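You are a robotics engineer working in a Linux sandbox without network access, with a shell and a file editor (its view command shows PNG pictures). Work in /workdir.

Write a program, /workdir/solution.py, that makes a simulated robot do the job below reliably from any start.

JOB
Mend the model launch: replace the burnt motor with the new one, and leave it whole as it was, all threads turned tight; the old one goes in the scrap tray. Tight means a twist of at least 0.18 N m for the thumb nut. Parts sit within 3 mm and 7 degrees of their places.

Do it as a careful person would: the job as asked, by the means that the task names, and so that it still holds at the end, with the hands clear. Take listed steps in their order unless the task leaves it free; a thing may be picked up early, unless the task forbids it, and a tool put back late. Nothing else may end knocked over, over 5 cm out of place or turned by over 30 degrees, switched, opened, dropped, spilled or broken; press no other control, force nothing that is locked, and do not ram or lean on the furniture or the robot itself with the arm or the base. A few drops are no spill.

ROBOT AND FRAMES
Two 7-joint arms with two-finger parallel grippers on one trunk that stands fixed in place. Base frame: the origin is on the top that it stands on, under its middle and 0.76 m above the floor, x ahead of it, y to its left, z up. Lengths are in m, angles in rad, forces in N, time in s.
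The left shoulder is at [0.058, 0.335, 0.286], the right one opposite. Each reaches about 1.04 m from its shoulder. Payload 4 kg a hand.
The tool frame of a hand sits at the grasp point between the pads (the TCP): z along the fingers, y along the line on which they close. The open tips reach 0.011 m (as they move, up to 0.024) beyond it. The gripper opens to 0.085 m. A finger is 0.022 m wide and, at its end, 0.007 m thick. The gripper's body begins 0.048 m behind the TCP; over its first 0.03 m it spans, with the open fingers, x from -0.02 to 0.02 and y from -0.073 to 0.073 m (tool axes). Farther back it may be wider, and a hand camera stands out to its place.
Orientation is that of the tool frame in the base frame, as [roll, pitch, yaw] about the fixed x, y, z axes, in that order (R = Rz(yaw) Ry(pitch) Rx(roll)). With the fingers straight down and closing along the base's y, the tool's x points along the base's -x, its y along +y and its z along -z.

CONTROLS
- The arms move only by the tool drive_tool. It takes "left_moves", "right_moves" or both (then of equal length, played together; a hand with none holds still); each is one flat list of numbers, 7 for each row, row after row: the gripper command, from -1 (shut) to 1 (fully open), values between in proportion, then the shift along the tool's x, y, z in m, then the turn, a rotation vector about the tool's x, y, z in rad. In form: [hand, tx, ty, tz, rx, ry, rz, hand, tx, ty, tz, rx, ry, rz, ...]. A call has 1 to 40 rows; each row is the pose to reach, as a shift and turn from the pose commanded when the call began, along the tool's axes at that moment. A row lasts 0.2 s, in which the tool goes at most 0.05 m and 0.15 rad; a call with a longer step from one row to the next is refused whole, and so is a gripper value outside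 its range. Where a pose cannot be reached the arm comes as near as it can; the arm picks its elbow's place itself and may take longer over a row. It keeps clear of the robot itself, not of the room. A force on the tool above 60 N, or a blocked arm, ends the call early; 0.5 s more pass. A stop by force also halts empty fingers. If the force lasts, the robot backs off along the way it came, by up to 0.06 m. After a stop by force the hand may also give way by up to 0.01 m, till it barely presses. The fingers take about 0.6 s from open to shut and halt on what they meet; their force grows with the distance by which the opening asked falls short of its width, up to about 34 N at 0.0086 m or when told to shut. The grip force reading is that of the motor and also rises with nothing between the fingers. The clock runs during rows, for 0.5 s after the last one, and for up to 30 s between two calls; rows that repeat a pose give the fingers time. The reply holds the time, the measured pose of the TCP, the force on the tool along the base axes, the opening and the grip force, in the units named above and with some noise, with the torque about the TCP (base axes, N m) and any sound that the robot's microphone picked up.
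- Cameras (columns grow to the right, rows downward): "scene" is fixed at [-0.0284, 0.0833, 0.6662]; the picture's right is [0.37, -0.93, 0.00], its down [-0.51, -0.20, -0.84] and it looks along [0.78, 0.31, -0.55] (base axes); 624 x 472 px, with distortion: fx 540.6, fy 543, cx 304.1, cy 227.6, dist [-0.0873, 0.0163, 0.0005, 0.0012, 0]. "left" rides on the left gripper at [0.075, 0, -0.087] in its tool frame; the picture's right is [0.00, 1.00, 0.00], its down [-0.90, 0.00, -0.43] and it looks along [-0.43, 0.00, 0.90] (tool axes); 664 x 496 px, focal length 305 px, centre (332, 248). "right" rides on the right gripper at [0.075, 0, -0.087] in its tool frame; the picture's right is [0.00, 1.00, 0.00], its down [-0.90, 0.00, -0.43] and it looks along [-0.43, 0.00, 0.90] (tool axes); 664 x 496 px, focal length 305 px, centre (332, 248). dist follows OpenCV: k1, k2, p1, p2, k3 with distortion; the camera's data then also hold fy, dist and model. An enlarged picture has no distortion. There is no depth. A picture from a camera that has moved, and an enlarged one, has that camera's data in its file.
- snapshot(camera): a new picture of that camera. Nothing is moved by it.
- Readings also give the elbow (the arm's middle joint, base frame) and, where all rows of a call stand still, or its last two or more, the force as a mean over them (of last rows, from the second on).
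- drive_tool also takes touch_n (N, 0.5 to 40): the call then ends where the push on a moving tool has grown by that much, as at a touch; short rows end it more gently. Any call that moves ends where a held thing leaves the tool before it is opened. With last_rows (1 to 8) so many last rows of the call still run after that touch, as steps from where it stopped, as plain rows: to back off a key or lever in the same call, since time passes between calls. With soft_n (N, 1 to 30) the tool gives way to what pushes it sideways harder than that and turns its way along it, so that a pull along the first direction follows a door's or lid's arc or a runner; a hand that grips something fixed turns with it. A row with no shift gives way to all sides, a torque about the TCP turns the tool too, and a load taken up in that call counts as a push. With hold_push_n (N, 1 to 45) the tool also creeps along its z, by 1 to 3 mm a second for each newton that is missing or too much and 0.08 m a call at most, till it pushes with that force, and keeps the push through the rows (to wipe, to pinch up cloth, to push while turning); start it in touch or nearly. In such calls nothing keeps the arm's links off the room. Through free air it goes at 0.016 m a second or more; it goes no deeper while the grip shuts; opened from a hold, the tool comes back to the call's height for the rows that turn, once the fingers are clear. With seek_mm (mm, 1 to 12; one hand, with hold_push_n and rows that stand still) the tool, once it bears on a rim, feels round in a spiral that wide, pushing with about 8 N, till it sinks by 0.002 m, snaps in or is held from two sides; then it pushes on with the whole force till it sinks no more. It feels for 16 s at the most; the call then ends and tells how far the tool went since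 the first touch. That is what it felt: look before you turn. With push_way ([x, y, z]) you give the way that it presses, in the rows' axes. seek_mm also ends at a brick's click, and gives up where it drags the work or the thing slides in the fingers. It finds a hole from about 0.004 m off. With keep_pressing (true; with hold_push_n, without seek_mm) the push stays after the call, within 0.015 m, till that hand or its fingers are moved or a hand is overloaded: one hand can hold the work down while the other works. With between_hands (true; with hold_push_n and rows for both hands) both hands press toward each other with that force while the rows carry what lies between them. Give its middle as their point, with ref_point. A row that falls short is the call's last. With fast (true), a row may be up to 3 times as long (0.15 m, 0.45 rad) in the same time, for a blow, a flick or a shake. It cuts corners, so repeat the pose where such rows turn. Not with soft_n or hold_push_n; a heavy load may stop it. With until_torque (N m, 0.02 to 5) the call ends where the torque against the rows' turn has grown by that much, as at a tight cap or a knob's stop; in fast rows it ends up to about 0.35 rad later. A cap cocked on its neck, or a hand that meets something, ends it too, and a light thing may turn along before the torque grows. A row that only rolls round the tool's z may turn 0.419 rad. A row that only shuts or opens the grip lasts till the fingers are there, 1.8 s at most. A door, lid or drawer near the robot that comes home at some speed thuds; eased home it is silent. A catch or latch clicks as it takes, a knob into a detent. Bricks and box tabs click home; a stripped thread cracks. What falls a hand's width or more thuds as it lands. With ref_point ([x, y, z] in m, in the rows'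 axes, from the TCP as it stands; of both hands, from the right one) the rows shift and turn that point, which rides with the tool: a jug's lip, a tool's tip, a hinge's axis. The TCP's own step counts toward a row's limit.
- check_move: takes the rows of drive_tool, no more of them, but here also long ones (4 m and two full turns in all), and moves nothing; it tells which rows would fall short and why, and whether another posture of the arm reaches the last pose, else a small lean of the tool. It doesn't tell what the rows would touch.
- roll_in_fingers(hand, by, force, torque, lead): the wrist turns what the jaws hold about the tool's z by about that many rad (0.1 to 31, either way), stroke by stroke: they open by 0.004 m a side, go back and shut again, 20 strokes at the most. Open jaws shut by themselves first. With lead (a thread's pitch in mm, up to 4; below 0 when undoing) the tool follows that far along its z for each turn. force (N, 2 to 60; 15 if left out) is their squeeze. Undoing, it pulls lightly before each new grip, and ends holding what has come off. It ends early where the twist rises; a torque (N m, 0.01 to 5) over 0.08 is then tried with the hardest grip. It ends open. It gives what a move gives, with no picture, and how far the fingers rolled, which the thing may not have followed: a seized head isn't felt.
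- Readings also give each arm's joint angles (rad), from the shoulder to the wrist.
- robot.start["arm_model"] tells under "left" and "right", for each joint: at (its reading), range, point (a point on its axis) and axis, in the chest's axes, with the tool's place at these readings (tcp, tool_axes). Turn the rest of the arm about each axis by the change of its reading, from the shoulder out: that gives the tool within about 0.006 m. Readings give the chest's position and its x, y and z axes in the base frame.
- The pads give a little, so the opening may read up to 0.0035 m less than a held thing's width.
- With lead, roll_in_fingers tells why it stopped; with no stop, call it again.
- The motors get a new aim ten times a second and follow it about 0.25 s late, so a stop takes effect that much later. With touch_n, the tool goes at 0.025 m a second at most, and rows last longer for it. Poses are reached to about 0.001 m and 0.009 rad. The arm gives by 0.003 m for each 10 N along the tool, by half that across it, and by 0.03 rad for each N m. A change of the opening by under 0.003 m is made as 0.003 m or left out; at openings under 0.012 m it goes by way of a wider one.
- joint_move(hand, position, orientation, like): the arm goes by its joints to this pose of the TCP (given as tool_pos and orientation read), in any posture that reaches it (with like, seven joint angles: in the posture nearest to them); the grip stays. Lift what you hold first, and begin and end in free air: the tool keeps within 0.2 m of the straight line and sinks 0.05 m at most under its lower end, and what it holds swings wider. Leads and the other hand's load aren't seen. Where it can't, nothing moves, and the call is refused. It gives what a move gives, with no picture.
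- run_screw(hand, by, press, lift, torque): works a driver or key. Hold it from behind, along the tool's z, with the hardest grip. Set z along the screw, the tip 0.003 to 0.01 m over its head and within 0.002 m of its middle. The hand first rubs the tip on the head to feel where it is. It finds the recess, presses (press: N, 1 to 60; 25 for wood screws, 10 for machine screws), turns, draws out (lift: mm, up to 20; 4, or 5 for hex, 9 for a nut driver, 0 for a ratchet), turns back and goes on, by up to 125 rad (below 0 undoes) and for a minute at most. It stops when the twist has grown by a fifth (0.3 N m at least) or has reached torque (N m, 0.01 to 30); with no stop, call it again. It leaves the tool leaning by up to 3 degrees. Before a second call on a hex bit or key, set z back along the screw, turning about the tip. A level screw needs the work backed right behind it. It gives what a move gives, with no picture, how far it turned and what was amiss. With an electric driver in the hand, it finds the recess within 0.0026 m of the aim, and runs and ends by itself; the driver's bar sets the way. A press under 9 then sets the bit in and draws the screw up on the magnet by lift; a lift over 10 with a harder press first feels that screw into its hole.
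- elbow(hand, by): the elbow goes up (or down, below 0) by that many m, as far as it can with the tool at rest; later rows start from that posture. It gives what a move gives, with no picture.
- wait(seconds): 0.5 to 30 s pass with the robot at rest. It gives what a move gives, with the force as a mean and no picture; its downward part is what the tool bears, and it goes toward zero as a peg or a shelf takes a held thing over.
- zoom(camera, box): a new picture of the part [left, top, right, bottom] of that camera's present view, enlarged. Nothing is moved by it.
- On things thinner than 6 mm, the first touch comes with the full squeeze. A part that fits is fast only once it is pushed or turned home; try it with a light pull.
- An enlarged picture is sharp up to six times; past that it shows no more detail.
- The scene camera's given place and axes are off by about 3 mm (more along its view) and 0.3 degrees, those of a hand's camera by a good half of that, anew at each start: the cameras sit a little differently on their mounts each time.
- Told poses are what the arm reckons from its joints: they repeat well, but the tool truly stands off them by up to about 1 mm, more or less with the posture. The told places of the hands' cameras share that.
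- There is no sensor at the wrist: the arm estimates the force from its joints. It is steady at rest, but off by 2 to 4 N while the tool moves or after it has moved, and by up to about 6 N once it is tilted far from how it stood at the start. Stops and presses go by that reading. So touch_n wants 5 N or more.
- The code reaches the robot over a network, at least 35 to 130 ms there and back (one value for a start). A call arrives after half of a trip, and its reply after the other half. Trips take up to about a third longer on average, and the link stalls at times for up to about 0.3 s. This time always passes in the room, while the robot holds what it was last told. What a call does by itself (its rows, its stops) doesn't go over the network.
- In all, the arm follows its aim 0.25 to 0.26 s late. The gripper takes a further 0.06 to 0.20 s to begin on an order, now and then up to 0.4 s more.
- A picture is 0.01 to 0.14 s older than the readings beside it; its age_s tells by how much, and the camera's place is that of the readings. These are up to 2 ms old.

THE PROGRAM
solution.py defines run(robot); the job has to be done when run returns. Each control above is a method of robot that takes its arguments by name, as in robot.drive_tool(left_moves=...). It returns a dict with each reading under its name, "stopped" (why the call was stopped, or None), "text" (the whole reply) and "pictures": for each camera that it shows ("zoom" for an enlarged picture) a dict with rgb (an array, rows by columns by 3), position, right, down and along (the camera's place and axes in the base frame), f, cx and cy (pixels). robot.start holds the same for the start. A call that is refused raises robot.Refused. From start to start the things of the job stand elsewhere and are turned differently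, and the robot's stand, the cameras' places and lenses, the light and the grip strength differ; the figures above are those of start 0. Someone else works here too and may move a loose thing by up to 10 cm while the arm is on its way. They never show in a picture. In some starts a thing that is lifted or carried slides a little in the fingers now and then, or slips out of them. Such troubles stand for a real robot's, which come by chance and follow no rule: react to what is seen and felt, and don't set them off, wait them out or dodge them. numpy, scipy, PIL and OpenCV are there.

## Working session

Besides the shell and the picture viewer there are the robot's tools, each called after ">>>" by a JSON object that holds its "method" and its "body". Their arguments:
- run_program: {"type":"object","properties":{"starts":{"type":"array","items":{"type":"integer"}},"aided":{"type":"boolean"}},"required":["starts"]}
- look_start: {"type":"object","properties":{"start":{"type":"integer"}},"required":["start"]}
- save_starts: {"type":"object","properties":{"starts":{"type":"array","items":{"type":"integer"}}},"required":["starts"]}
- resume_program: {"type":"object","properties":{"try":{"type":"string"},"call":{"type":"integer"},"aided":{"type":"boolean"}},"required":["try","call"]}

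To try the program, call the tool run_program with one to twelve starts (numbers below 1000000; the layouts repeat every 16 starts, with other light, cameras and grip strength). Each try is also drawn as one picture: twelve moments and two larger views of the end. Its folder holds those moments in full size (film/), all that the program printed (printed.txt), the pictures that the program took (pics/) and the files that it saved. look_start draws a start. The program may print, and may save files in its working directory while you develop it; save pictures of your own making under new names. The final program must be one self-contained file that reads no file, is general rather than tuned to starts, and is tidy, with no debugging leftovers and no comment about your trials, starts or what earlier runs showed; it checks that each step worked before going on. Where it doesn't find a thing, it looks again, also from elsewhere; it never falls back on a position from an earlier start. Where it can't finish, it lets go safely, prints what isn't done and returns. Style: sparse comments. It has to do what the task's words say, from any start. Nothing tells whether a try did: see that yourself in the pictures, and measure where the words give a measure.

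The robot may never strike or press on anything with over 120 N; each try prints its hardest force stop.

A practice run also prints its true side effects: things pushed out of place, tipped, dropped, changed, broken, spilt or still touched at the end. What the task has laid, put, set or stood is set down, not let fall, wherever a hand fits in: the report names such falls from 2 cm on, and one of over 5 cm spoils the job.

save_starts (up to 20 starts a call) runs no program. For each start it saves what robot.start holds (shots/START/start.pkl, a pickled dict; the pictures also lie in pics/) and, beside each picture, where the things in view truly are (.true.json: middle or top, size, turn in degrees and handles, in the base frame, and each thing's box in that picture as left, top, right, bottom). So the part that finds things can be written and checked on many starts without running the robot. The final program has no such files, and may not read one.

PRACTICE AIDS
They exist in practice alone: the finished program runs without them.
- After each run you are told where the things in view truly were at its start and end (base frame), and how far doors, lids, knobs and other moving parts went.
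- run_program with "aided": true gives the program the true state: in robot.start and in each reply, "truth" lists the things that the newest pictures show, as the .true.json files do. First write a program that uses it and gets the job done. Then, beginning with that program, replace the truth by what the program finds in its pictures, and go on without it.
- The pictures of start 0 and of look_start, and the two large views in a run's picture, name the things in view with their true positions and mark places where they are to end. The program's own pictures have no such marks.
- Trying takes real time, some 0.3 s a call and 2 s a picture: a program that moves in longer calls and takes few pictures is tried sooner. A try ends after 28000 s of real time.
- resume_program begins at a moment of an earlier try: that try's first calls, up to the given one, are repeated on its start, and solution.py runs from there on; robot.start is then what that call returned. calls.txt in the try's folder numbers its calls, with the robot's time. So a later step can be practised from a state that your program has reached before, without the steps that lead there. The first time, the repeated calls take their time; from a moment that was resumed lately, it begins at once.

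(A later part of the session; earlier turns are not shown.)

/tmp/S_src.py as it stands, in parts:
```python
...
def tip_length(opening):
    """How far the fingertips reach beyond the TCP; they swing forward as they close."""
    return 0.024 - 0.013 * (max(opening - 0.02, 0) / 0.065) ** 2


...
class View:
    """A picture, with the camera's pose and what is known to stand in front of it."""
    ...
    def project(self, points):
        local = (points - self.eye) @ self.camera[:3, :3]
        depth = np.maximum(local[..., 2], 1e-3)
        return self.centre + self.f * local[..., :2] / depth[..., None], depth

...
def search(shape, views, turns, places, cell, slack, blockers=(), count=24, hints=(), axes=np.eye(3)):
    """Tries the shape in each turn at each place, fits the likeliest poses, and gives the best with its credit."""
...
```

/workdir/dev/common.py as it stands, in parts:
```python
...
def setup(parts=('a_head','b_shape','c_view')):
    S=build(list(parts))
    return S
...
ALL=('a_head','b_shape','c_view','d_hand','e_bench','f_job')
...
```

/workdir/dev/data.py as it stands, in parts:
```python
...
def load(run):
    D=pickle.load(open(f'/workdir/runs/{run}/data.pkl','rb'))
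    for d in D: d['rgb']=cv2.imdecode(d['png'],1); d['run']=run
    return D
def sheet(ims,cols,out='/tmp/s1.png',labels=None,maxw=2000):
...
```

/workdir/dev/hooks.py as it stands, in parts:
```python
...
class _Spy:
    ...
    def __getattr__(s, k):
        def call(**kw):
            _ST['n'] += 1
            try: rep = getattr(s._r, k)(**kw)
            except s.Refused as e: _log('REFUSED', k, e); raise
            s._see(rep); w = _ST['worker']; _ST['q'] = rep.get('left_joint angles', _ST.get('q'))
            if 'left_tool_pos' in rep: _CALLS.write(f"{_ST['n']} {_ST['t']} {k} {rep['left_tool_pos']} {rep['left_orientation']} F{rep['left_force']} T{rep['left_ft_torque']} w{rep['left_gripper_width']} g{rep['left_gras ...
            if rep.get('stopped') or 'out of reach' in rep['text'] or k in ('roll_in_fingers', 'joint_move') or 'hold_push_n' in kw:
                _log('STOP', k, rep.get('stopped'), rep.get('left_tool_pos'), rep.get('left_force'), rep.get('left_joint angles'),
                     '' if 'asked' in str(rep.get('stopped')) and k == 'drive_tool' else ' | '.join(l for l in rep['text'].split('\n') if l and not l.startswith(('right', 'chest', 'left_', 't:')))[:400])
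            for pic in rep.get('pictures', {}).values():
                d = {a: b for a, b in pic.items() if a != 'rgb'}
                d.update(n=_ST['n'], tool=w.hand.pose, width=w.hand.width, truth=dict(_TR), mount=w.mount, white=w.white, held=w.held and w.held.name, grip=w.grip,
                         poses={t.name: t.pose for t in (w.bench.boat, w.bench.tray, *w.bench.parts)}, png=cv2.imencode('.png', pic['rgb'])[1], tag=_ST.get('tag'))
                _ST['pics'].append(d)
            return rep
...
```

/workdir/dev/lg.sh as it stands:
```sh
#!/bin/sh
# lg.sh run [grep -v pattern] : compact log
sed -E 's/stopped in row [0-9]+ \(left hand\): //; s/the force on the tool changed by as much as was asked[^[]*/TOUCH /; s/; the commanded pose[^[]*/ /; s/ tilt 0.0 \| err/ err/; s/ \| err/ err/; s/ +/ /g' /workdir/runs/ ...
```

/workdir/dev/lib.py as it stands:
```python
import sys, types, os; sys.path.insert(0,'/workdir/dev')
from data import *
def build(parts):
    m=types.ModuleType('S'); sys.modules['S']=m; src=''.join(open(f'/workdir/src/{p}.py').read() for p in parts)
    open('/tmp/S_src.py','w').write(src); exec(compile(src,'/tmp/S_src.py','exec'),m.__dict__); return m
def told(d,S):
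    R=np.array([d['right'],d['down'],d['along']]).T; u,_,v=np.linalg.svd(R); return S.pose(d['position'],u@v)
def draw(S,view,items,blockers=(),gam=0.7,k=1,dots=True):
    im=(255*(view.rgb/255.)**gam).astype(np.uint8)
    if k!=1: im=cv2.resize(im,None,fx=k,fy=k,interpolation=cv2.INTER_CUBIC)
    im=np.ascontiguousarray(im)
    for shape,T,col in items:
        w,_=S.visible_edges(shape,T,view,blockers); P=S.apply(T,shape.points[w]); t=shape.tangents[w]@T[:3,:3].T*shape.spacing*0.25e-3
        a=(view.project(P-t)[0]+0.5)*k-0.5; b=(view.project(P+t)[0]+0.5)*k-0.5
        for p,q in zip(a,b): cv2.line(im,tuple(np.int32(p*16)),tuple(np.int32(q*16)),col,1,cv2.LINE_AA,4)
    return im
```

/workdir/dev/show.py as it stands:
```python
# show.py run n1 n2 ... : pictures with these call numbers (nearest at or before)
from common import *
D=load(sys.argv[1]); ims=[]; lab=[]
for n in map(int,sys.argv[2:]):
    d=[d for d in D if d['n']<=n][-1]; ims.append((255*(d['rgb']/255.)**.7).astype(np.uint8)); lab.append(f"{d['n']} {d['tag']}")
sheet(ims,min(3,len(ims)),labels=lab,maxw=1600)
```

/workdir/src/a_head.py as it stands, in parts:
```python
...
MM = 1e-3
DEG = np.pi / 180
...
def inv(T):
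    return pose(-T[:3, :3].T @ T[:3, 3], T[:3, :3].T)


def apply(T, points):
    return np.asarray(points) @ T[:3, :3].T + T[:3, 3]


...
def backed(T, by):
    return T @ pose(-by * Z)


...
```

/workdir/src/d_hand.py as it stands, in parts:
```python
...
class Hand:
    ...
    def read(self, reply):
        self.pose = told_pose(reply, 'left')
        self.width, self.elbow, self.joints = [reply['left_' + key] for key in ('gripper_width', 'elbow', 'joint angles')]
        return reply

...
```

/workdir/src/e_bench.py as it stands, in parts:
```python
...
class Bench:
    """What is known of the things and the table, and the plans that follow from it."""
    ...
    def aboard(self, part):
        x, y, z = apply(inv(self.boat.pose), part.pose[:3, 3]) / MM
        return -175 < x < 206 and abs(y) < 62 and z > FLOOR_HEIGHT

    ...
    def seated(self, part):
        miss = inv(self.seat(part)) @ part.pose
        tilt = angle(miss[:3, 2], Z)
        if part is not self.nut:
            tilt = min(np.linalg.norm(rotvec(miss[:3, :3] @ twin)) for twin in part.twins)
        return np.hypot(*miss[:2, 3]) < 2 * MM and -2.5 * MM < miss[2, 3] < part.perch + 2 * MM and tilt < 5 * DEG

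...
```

```bash
cd /workdir; rd(){ awk -v a=$2 -v b=$3 '$1>=a && $1<=b' runs/$1/readings.txt | sed -E 's/ T\[[^]]*\]//; s/ e\[[^]]*\]//; s/drive_tool //' | cut -c1-200; echo; }; rd 026_start145 144 152; rd 026_start144 114 120; rd 026_start153 349 359; dev/lg.sh 026_start153 170 | grep -v "track_boat" | grep -A14 -m1 "#34[0-9] .*spot" | cut -c1-170;  dev/lg.sh 026_start153 170 | grep -A6 joint_move; cd dev;  export OMP_NUM_THREADS=1 OPENBLAS_NUM_THREADS=1; python3 show.py 026_start144 111 113 115 124 126 128
```

```text
144 297.8 [0.7061, 0.4377, 0.0962] [3.137, 0.138, 1.306] F[-0.8, 0.9, 0.7] w0.0851 g0.0 q[-0.199, 1.072, 0.082, 0.771, -0.201, 1.368, -1.018] 
146 299.5 [0.7049, 0.4361, 0.0809] [-3.138, 0.145, 1.311] F[0.2, 1.4, 0.4] w0.0851 g0.1 q[-0.197, 1.091, 0.082, 0.778, -0.204, 1.353, -1.019] 
147 300.3 [0.7059, 0.4353, 0.0813] [-3.14, 0.136, 1.309] F[0.7, 0.7, 0.4] w0.0851 g0.0 q[-0.192, 1.087, 0.086, 0.784, -0.201, 1.344, -1.023] 
148 301.2 [0.7048, 0.4357, 0.08] [3.135, 0.138, 1.309] F[0.6, 1.9, 0.6] w0.0851 g0.0 q[-0.197, 1.079, 0.082, 0.808, -0.204, 1.321, -1.016] 
149 302.0 [0.7049, 0.4356, 0.0807] [-3.14, 0.136, 1.309] F[-0.3, 1.8, 0.7] w0.0851 g0.0 q[-0.192, 1.086, 0.086, 0.791, -0.201, 1.34, -1.021] 
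150 304.4 [0.7043, 0.433, 0.0566] [-3.138, 0.145, 1.309] F[0.6, 1.2, 0.2] w0.0851 g0.1 q[-0.194, 1.114, 0.082, 0.812, -0.206, 1.297, -1.014] 
151 305.7 [0.7072, 0.4321, 0.0672] [3.141, 0.141, 1.302] F[0.5, -0.2, 0.1] w0.0533 g1.5 q[-0.19, 1.107, 0.082, 0.791, -0.204, 1.319, -1.014] 
152 308.1 [0.7087, 0.4328, 0.0709] [3.14, 0.14, 1.302] F[0.9, 1.6, -1.8] w0.0636 g0.0 q[-0.19, 1.105, 0.082, 0.782, -0.204, 1.328, -1.016] 

114 250.0 [0.6887, 0.4274, 0.1082] [-2.916, -0.335, 0.447] F[-1.4, -0.8, -1.2] w0.032 g0.1 q[0.419, 0.937, 0.805, 1.365, -0.398, 0.812, -0.182] 
115 251.6 [0.6929, 0.435, 0.0993] [-3.135, -0.485, 1.042] F[0.3, 1.5, 0.6] w0.032 g0.0 q[0.501, 1.002, 0.925, 1.412, -0.489, 0.74, -0.703] 
117 253.2 [0.6961, 0.4407, 0.0858] [3.142, -0.492, 1.053] F[1.6, 0.4, 1.1] w0.032 g0.1 q[0.487, 1.025, 0.913, 1.414, -0.503, 0.707, -0.707] 
118 255.6 [0.7028, 0.4497, 0.0648] [-3.142, -0.485, 1.044] F[0.0, -0.7, 0.2] w0.032 g0.1 q[0.445, 1.058, 0.878, 1.395, -0.517, 0.681, -0.688] 
119 257.0 [0.7035, 0.4486, 0.0713] [3.136, -0.487, 1.044] F[-3.2, -3.5, 8.4] w0.0 g30.0 q[0.45, 1.047, 0.881, 1.396, -0.513, 0.682, -0.688] 
120 258.5 [0.7034, 0.4489, 0.0703] [3.137, -0.487, 1.046] F[0.1, 0.2, -0.9] w0.0099 g0.0 q[0.45, 1.047, 0.881, 1.396, -0.513, 0.682, -0.688] 

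349 638.0 [0.5799, 0.4097, 0.132] [3.136, -0.002, 1.824] F[1.6, 0.7, -0.1] w0.0848 g0.0 q[0.208, 0.73, 0.623, 1.499, -0.461, 1.056, -1.304] 
351 646.9 [0.5613, 0.3876, 0.0748] [-2.739, -0.197, -0.95] F[0.3, 2.9, 2.8] w0.0351 g0.0 q[-0.038, 0.585, 0.072, 2.101, 0.353, 0.012, 0.648] 
352 651.8 [0.5482, 0.3718, 0.0335] [-3.141, 0.782, -2.962] F[-0.5, 2.4, -0.5] w0.0351 g0.1 q[0.468, 0.956, 0.663, 2.445, 0.278, -0.944, 2.449] 
354 653.4 [0.5594, 0.3731, 0.0224] [-3.138, 0.784, -2.949] F[-1.6, 1.9, -0.2] w0.0351 g0.1 q[0.464, 0.991, 0.653, 2.403, 0.26, -0.934, 2.429] 
355 655.8 [0.5767, 0.3765, 0.0043] [3.133, 0.787, -2.967] F[-3.8, 1.3, 0.3] w0.0351 g0.1 q[0.45, 1.049, 0.642, 2.34, 0.253, -0.93, 2.421] 
356 657.0 [0.5774, 0.3772, 0.0046] [3.134, 0.787, -2.967] F[-1.4, 2.5, 0.9] w0.0248 g41.4 q[0.447, 1.049, 0.642, 2.34, 0.257, -0.932, 2.421] 
357 658.4 [0.5667, 0.375, 0.0156] [3.133, 0.787, -2.967] F[1.8, 1.8, -1.3] w0.0248 g41.7 q[0.461, 1.018, 0.654, 2.379, 0.262, -0.937, 2.428] 
359 662.6 [0.5675, 0.3593, 0.0192] [2.629, 0.414, 2.152] F[-0.1, 3.6, -0.2] w0.0248 g42.2 q[0.482, 0.986, 0.853, 2.295, 0.784, -0.911, 3.06] 

 622.3 #344 spot -> 0.62 at (588.0 378.4 -7.2) yaw -78.5 tilt 90.0 err (0.4 -0.1 -0.2) tyaw 100.0 ttilt 90 
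 638.0 #350 spot -> 0.96 at (587.9 378.5 -8.2) yaw -79.7 tilt 89.9 err (0.3 -0.0 -1.2) tyaw 100.0 ttilt 90 
 638.0 #350 pick thumb nut (576.1 376.3 4.6) lean 45 wrist [52. 2.] width 26 open 35 gap 3.9
 657.0 #356 close_on -> width 24.8 grip (0.9 0.0 17.1) credit 0.89 
 658.4 #357 put seat
 658.4 #358 feel_grip -> True grip (1.0 0.1 16.7) at (577.6 377.1 3.1) yaw -82.9 tilt 88.7 err (0.1 0.6 0.0) tyaw 101.0 ttilt 90 
 662.6 #359 STOP drive_tool None [0.5675, 0.3593, 0.0192] [-0.1, 3.6, -0.2] [0.482, 0.986, 0.853, 2.295, 0.784, -0.911, 3.06] left hand out of reach, approached as far as
thumb nut: the pose is out of reach
 662.6 #359 recover Trouble('the pose is out of reach')
 663.6 #360 STOP drive_tool None [0.5673, 0.3594, 0.0165] [-0.4, 1.6, -0.6] [0.48, 0.993, 0.852, 2.293, 0.778, -0.915, 3.061] left hand out of reach, approached as far as
 665.4 #362 STOP drive_tool None [0.5673, 0.3594, 0.0165] [-0.4, 1.6, -0.1] [0.48, 0.993, 0.852, 2.293, 0.778, -0.915, 3.061] left hand out of reach, approached as far as
 667.2 #364 STOP drive_tool None [0.5673, 0.3594, 0.0165] [-0.4, 1.5, -0.2] [0.48, 0.993, 0.852, 2.293, 0.778, -0.915, 3.061] left hand out of reach, approached as far as
 683.6 #373 STOP joint_move None [0.4999, 0.3356, 0.3003] [1.9, 0.5, 1.5] [-0.136, 0.332, -0.169, 1.484, 0.056, 1.328, -0.038] 
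 683.6 #373 locate thumb nut
 689.9 #378 spot -> 0.91 at (579.4 369.3 -7.7) yaw -134.9 tilt 90.0 err (0.2 -0.5 -0.7) tyaw 45.0 ttilt 90 
 683.6 #373 STOP joint_move None [0.4999, 0.3356, 0.3003] [1.9, 0.5, 1.5] [-0.136, 0.332, -0.169, 1.484, 0.056, 1.328, -0.038] 
 683.6 #373 locate thumb nut
 689.9 #378 spot -> 0.91 at (579.4 369.3 -7.7) yaw -134.9 tilt 90.0 err (0.2 -0.5 -0.7) tyaw 45.0 ttilt 90 
 689.9 #378 pick thumb nut (581.5 367.2 13.0) lean 10 wrist [ 53. -39.] width 26 open 35 gap 4.4
 701.5 #383 close_on -> width 24.8 grip (0.7 0.0 21.4) credit 0.84 
 702.9 #384 put seat
 702.9 #385 feel_grip -> True grip (0.6 -0.0 21.4) at (581.7 367.9 7.0) yaw -133.7 tilt 90.5 err (-0.5 0.1 -0.0) tyaw 45.0 ttilt 90 
```

View /tmp/s1.png

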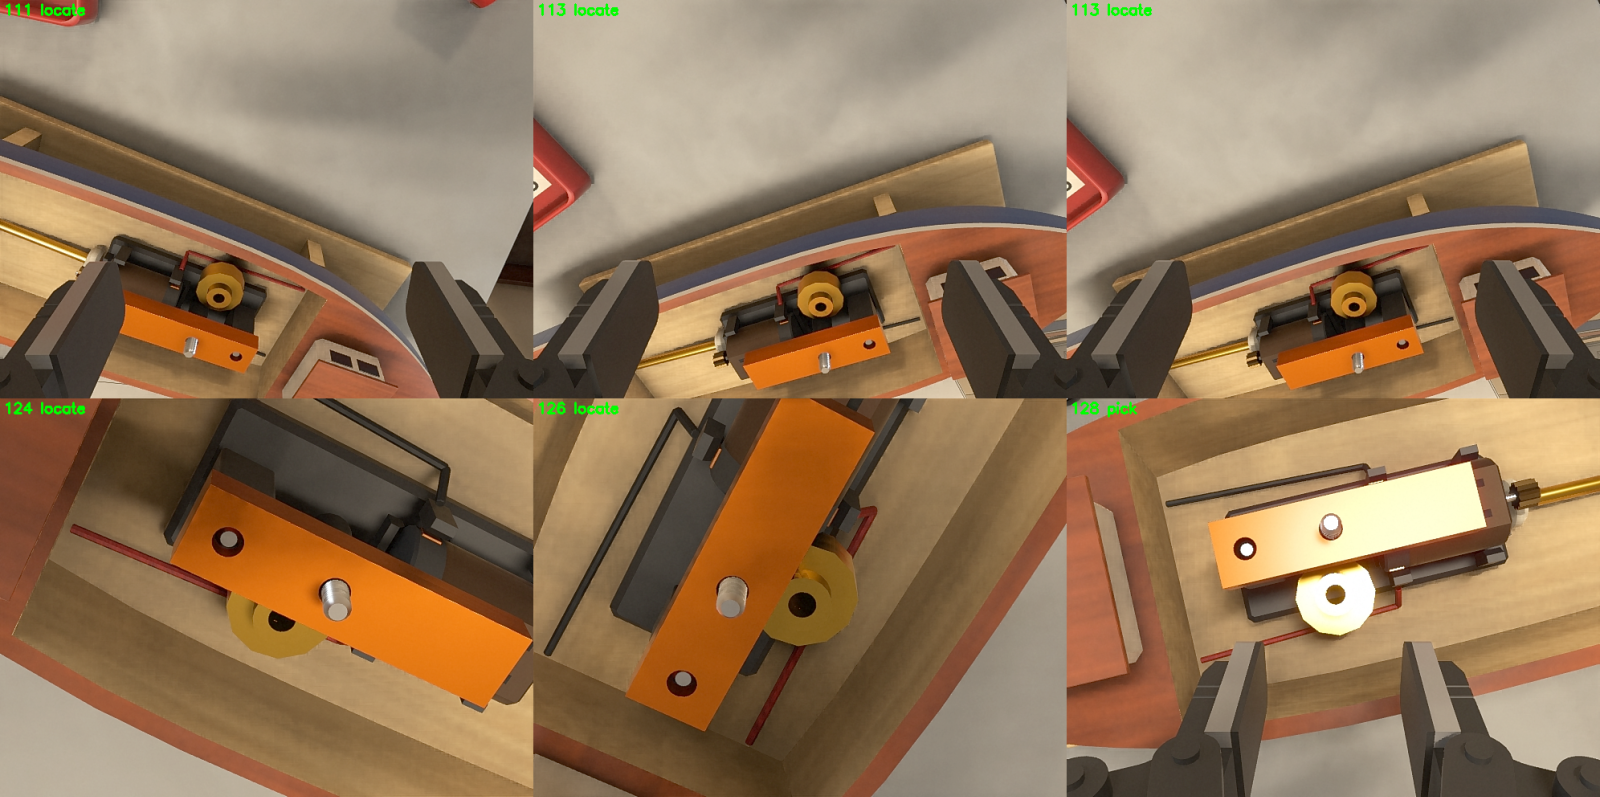

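```bash
cd /workdir/dev && cat > t_depth.py <<'E'
from common import *
import glob,re
S=setup(ALL); MM=S.MM; DEG=S.DEG; rows=[]
for f in sorted(glob.glob('/workdir/runs/0%s_*/data.pkl'%sys.argv[1])):
    run=f.split('/')[-2]; D=load(run); L=open(f[:-8]+'log.txt').read().split('\n')
    b=S.Bench(np.eye(4)); N={t.name:t for t in (b.boat,b.tray,*b.parts)}
    for i,l in enumerate(L):
        m=re.search(r'#(\d+) +pick (.*) \(.*lean (\d+).* width (\d+) open (\d+) gap (\S+)',l)
        if not m: continue
        d=[d for d in D if d['n']>int(m[1])][:1]
        if not d or d[0]['tag']!='pick': continue
        d=d[0]
        for n,T in d['poses'].items(): N[n].pose=T
        p=N[m[2]]
        if not b.aboard(p) or b.seated(p): continue
        T=S.backed(d['tool'],-.04); loc=S.apply(S.inv(T)@p.pose,p.shape.hull); loc=loc[abs(loc[:,0])<11*MM]
        ends=[loc[s*loc[:,1]>(s*loc[:,1]).max()-.8*MM] for s in(-1,1)]; depth=S.tip_length(int(m[4])*MM)-max(e[:,2].min() for e in ends)
        out='?'
        for k in L[i+1:]:
            if 'recover' in k and 'drill' not in k: out=k.split('recover')[1][:45]; break
            if 'DRILL' in k or 'lower' in k: out='ok'; break
        rows.append((round(depth*1e3,1),run[4:],m[1],m[2],'lean',m[3],'w',m[4],'gap',m[6],out))
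for r in sorted(rows): print(*r)
E
export OMP_NUM_THREADS=1 OPENBLAS_NUM_THREADS=1; python3 t_depth.py '[12][68]'
```

```text
0.6 start155 408 thumb nut lean 28 w 28 gap 1.1 ok
0.7 start154 153 motor clamp lean 8 w 81 gap 0.4  Dropped('the part slipped out of the fingers
1.2 start144 199 thumb nut lean 28 w 27 gap -0.2  Trouble('the fingers missed it')
1.3 start129 142 motor clamp lean 17 w 81 gap 0.4  Dropped('the part slipped out of the fingers
1.4 start144 126 thumb nut lean 28 w 27 gap -0.3  Trouble('the fingers missed it')
1.4 start144 167 thumb nut lean 28 w 27 gap 0.7  Trouble('the fingers missed it')
1.4 start144 232 thumb nut lean 28 w 27 gap -0.1  Trouble('the fingers missed it')
1.7 start142 109 thumb nut lean 28 w 27 gap 0.4  Trouble('the fingers missed it')
1.7 start153 267 motor clamp lean 8 w 22 gap 1.1 ok
1.9 start128 179 motor clamp lean 8 w 11 gap -0.0  Dropped('the part slipped out of the fingers
2.0 start144 113 thumb nut lean 28 w 27 gap 1.2  Trouble('the fingers missed it')
2.0 start144 289 motor clamp lean 8 w 23 gap 2.3 ok
2.2 start148 178 new motor lean 8 w 58 gap 0.0 ok
2.3 start134 142 motor clamp lean 0 w 20 gap 1.4  Dropped('the part slipped out of the fingers
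2.4 start145 143 motor clamp lean 8 w 81 gap 1.2  Trouble('stopped in row 1 (left hand): the f
2.6 start146 169 burnt motor lean 8 w 58 gap 0.8  Dropped('the part slipped out of the fingers
2.9 start154 189 motor clamp lean 17 w 81 gap 1.9  Dropped('the part slipped out of the fingers
3.0 start142 198 thumb nut lean 17 w 27 gap 0.9  Trouble('it is caught on something')
3.1 start148 347 thumb nut lean 8 w 27 gap 0.6 ok
3.1 start149 310 motor clamp lean 8 w 24 gap 2.0 ok
3.1 start150 115 motor clamp lean 17 w 36 gap 1.8 ok
3.2 start131 136 motor clamp lean 8 w 81 gap 1.1 ok
3.3 start152 102 thumb nut lean 8 w 28 gap 1.7 ok
3.6 start131 339 thumb nut lean 28 w 26 gap 1.6 ok
3.6 start132 161 burnt motor lean 17 w 59 gap 0.4 ok
3.9 start149 130 motor clamp lean 0 w 21 gap 2.0 ok
4.2 start145 158 motor clamp lean 17 w 81 gap 2.0 ok
4.4 start136 109 thumb nut lean 0 w 27 gap 2.3 ok
4.7 start142 326 new motor lean 8 w 50 gap 2.6 ok
4.8 start155 108 motor clamp lean 0 w 81 gap 1.6 ok
5.0 start151 176 motor clamp lean 17 w 48 gap 1.6 ok
5.1 start146 477 thumb nut lean 8 w 26 gap 2.2 ok
5.4 start142 88 thumb nut lean 8 w 29 gap 1.1 ok
5.9 start144 333 burnt motor lean 25 w 30 gap 1.7 ok
6.0 start152 226 burnt motor lean 25 w 30 gap 0.8 ok
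6.1 start133 355 motor clamp lean 0 w 10 gap 3.7 ok
6.9 start136 152 motor clamp lean 17 w 80 gap 0.7 ok
6.9 start151 107 thumb nut lean 25 w 26 gap 1.0 ok
7.2 start147 115 motor clamp lean 0 w 81 gap 1.9 ok
7.4 start128 133 thumb nut lean 10 w 26 gap 1.1 ok
7.4 start154 113 thumb nut lean 17 w 28 gap 1.9 ok
7.5 start129 94 thumb nut lean 8 w 24 gap 2.2 ok
7.8 start129 211 burnt motor lean 8 w 59 gap 1.2 ok
7.8 start136 89 thumb nut lean 17 w 29 gap 1.0 ok
7.9 start114 91 motor clamp lean 23 w 20 gap 1.6  Trouble('the fingers missed it')
8.2 start145 331 motor clamp lean 0 w 80 gap 0.8 ok
8.3 start134 92 thumb nut lean 8 w 29 gap 1.4 ok
8.3 start148 371 thumb nut lean 36 w 26 gap -0.2  Trouble('something is in the way of the hand
8.3 start153 151 motor clamp lean 15 w 20 gap 1.6 ok
8.6 start130 139 burnt motor lean 25 w 30 gap 2.3 ok
8.6 start152 120 thumb nut lean 18 w 26 gap 1.0 ok
8.7 start136 276 motor clamp lean 17 w 80 gap -0.4 ok
8.7 start151 128 thumb nut lean 12 w 26 gap 0.6 ok
8.7 start153 102 thumb nut lean 26 w 26 gap 1.6 ok
8.9 start149 89 thumb nut lean 17 w 26 gap 0.5 ok
9.0 start152 176 motor clamp lean 10 w 80 gap 1.2 ok
9.2 start128 117 thumb nut lean 7 w 26 gap 0.7  Trouble('something is in the way of the fing
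9.7 start144 360 thumb nut lean 21 w 26 gap 0.6 ok
10.0 start142 169 burnt motor lean 8 w 48 gap 2.8 ok
10.0 start148 381 thumb nut lean 26 w 26 gap 1.2 ok
10.2 start146 95 thumb nut lean 17 w 26 gap 1.3 ok
10.3 start150 259 new motor lean 25 w 56 gap 1.7 ok
10.4 start133 102 thumb nut lean 0 w 16 gap 1.5 ok
10.8 start136 202 burnt motor lean 10 w 56 gap 1.5 ok
11.0 start133 264 new motor lean 17 w 56 gap 2.1 ok
11.3 start142 213 thumb nut lean 10 w 16 gap 1.3 ok
11.4 start133 215 new motor lean 17 w 56 gap 2.4  Dropped('the part slipped out of the fingers
11.5 start147 162 burnt motor lean 8 w 30 gap 2.4 ok
11.6 start150 193 burnt motor lean 3 w 56 gap 2.8 ok
11.7 start131 187 burnt motor lean 5 w 56 gap 3.4 ok
11.7 start155 154 burnt motor lean 5 w 56 gap 1.8  Dropped('the part slipped out of the fingers
11.9 start149 176 burnt motor lean 5 w 56 gap 3.3 ok
12.3 start139 134 motor clamp lean 1 w 20 gap 4.4 ok
12.6 start128 96 thumb nut lean 2 w 26 gap 0.6 ok
12.7 start139 89 thumb nut lean 2 w 26 gap 1.4 ok
18.7 start134 158 motor clamp lean 1 w 10 gap 1.3 ok
```

```bash
cd /workdir/dev && cat > /tmp/x.py <<'E'
import sys; sys.path.insert(0,'/workdir/dev')
from common import *
import glob
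S=setup(ALL); got={}
for f in sorted(glob.glob('/workdir/runs/026_*/data.pkl')+glob.glob('/workdir/runs/018_*/data.pkl')):
    run=f.split('/')[-2]; D=load(run)
    for d in D:
        if d['tag']!='pick': continue
        for name in('new motor','motor clamp'):
            T=d['poses'][name]; t=d['truth'].get(name)
            if T is None or not t or 'centre' not in t: continue
            if np.linalg.norm(T[:3,3]-d['tool'][:3,3])>.07 or T[2,3]>0.0: continue
            k=name,(0 if t['tilt']<5 else 180 if t['tilt']>175 else None)
            if k[1] is None or len(got.setdefault(k,[]))>=4 or run in [g[0] for g in got[k]]: continue
            v=S.View(d,d['tool']@d['mount']); p=v.project(T[:3,3])[0].astype(int); r=120 if name=='new motor' else 190
            im=cv2.getRectSubPix(d['rgb'],(2*r,2*r),tuple(map(float,p))); got[k].append((run,cv2.resize(im,(400,400),interpolation=cv2.INTER_CUBIC)))
ims=[];lab=[]
for k in sorted(got):
    g=got[k]; g=g+[g[-1]]*(4-len(g))
    for r,im in g: ims.append(im); lab.append(f'{k} {r}')
sheet(ims,4,labels=lab,maxw=1500)
E
export OMP_NUM_THREADS=1 OPENBLAS_NUM_THREADS=1; python3 /tmp/x.py
```

```text
(no output)
```

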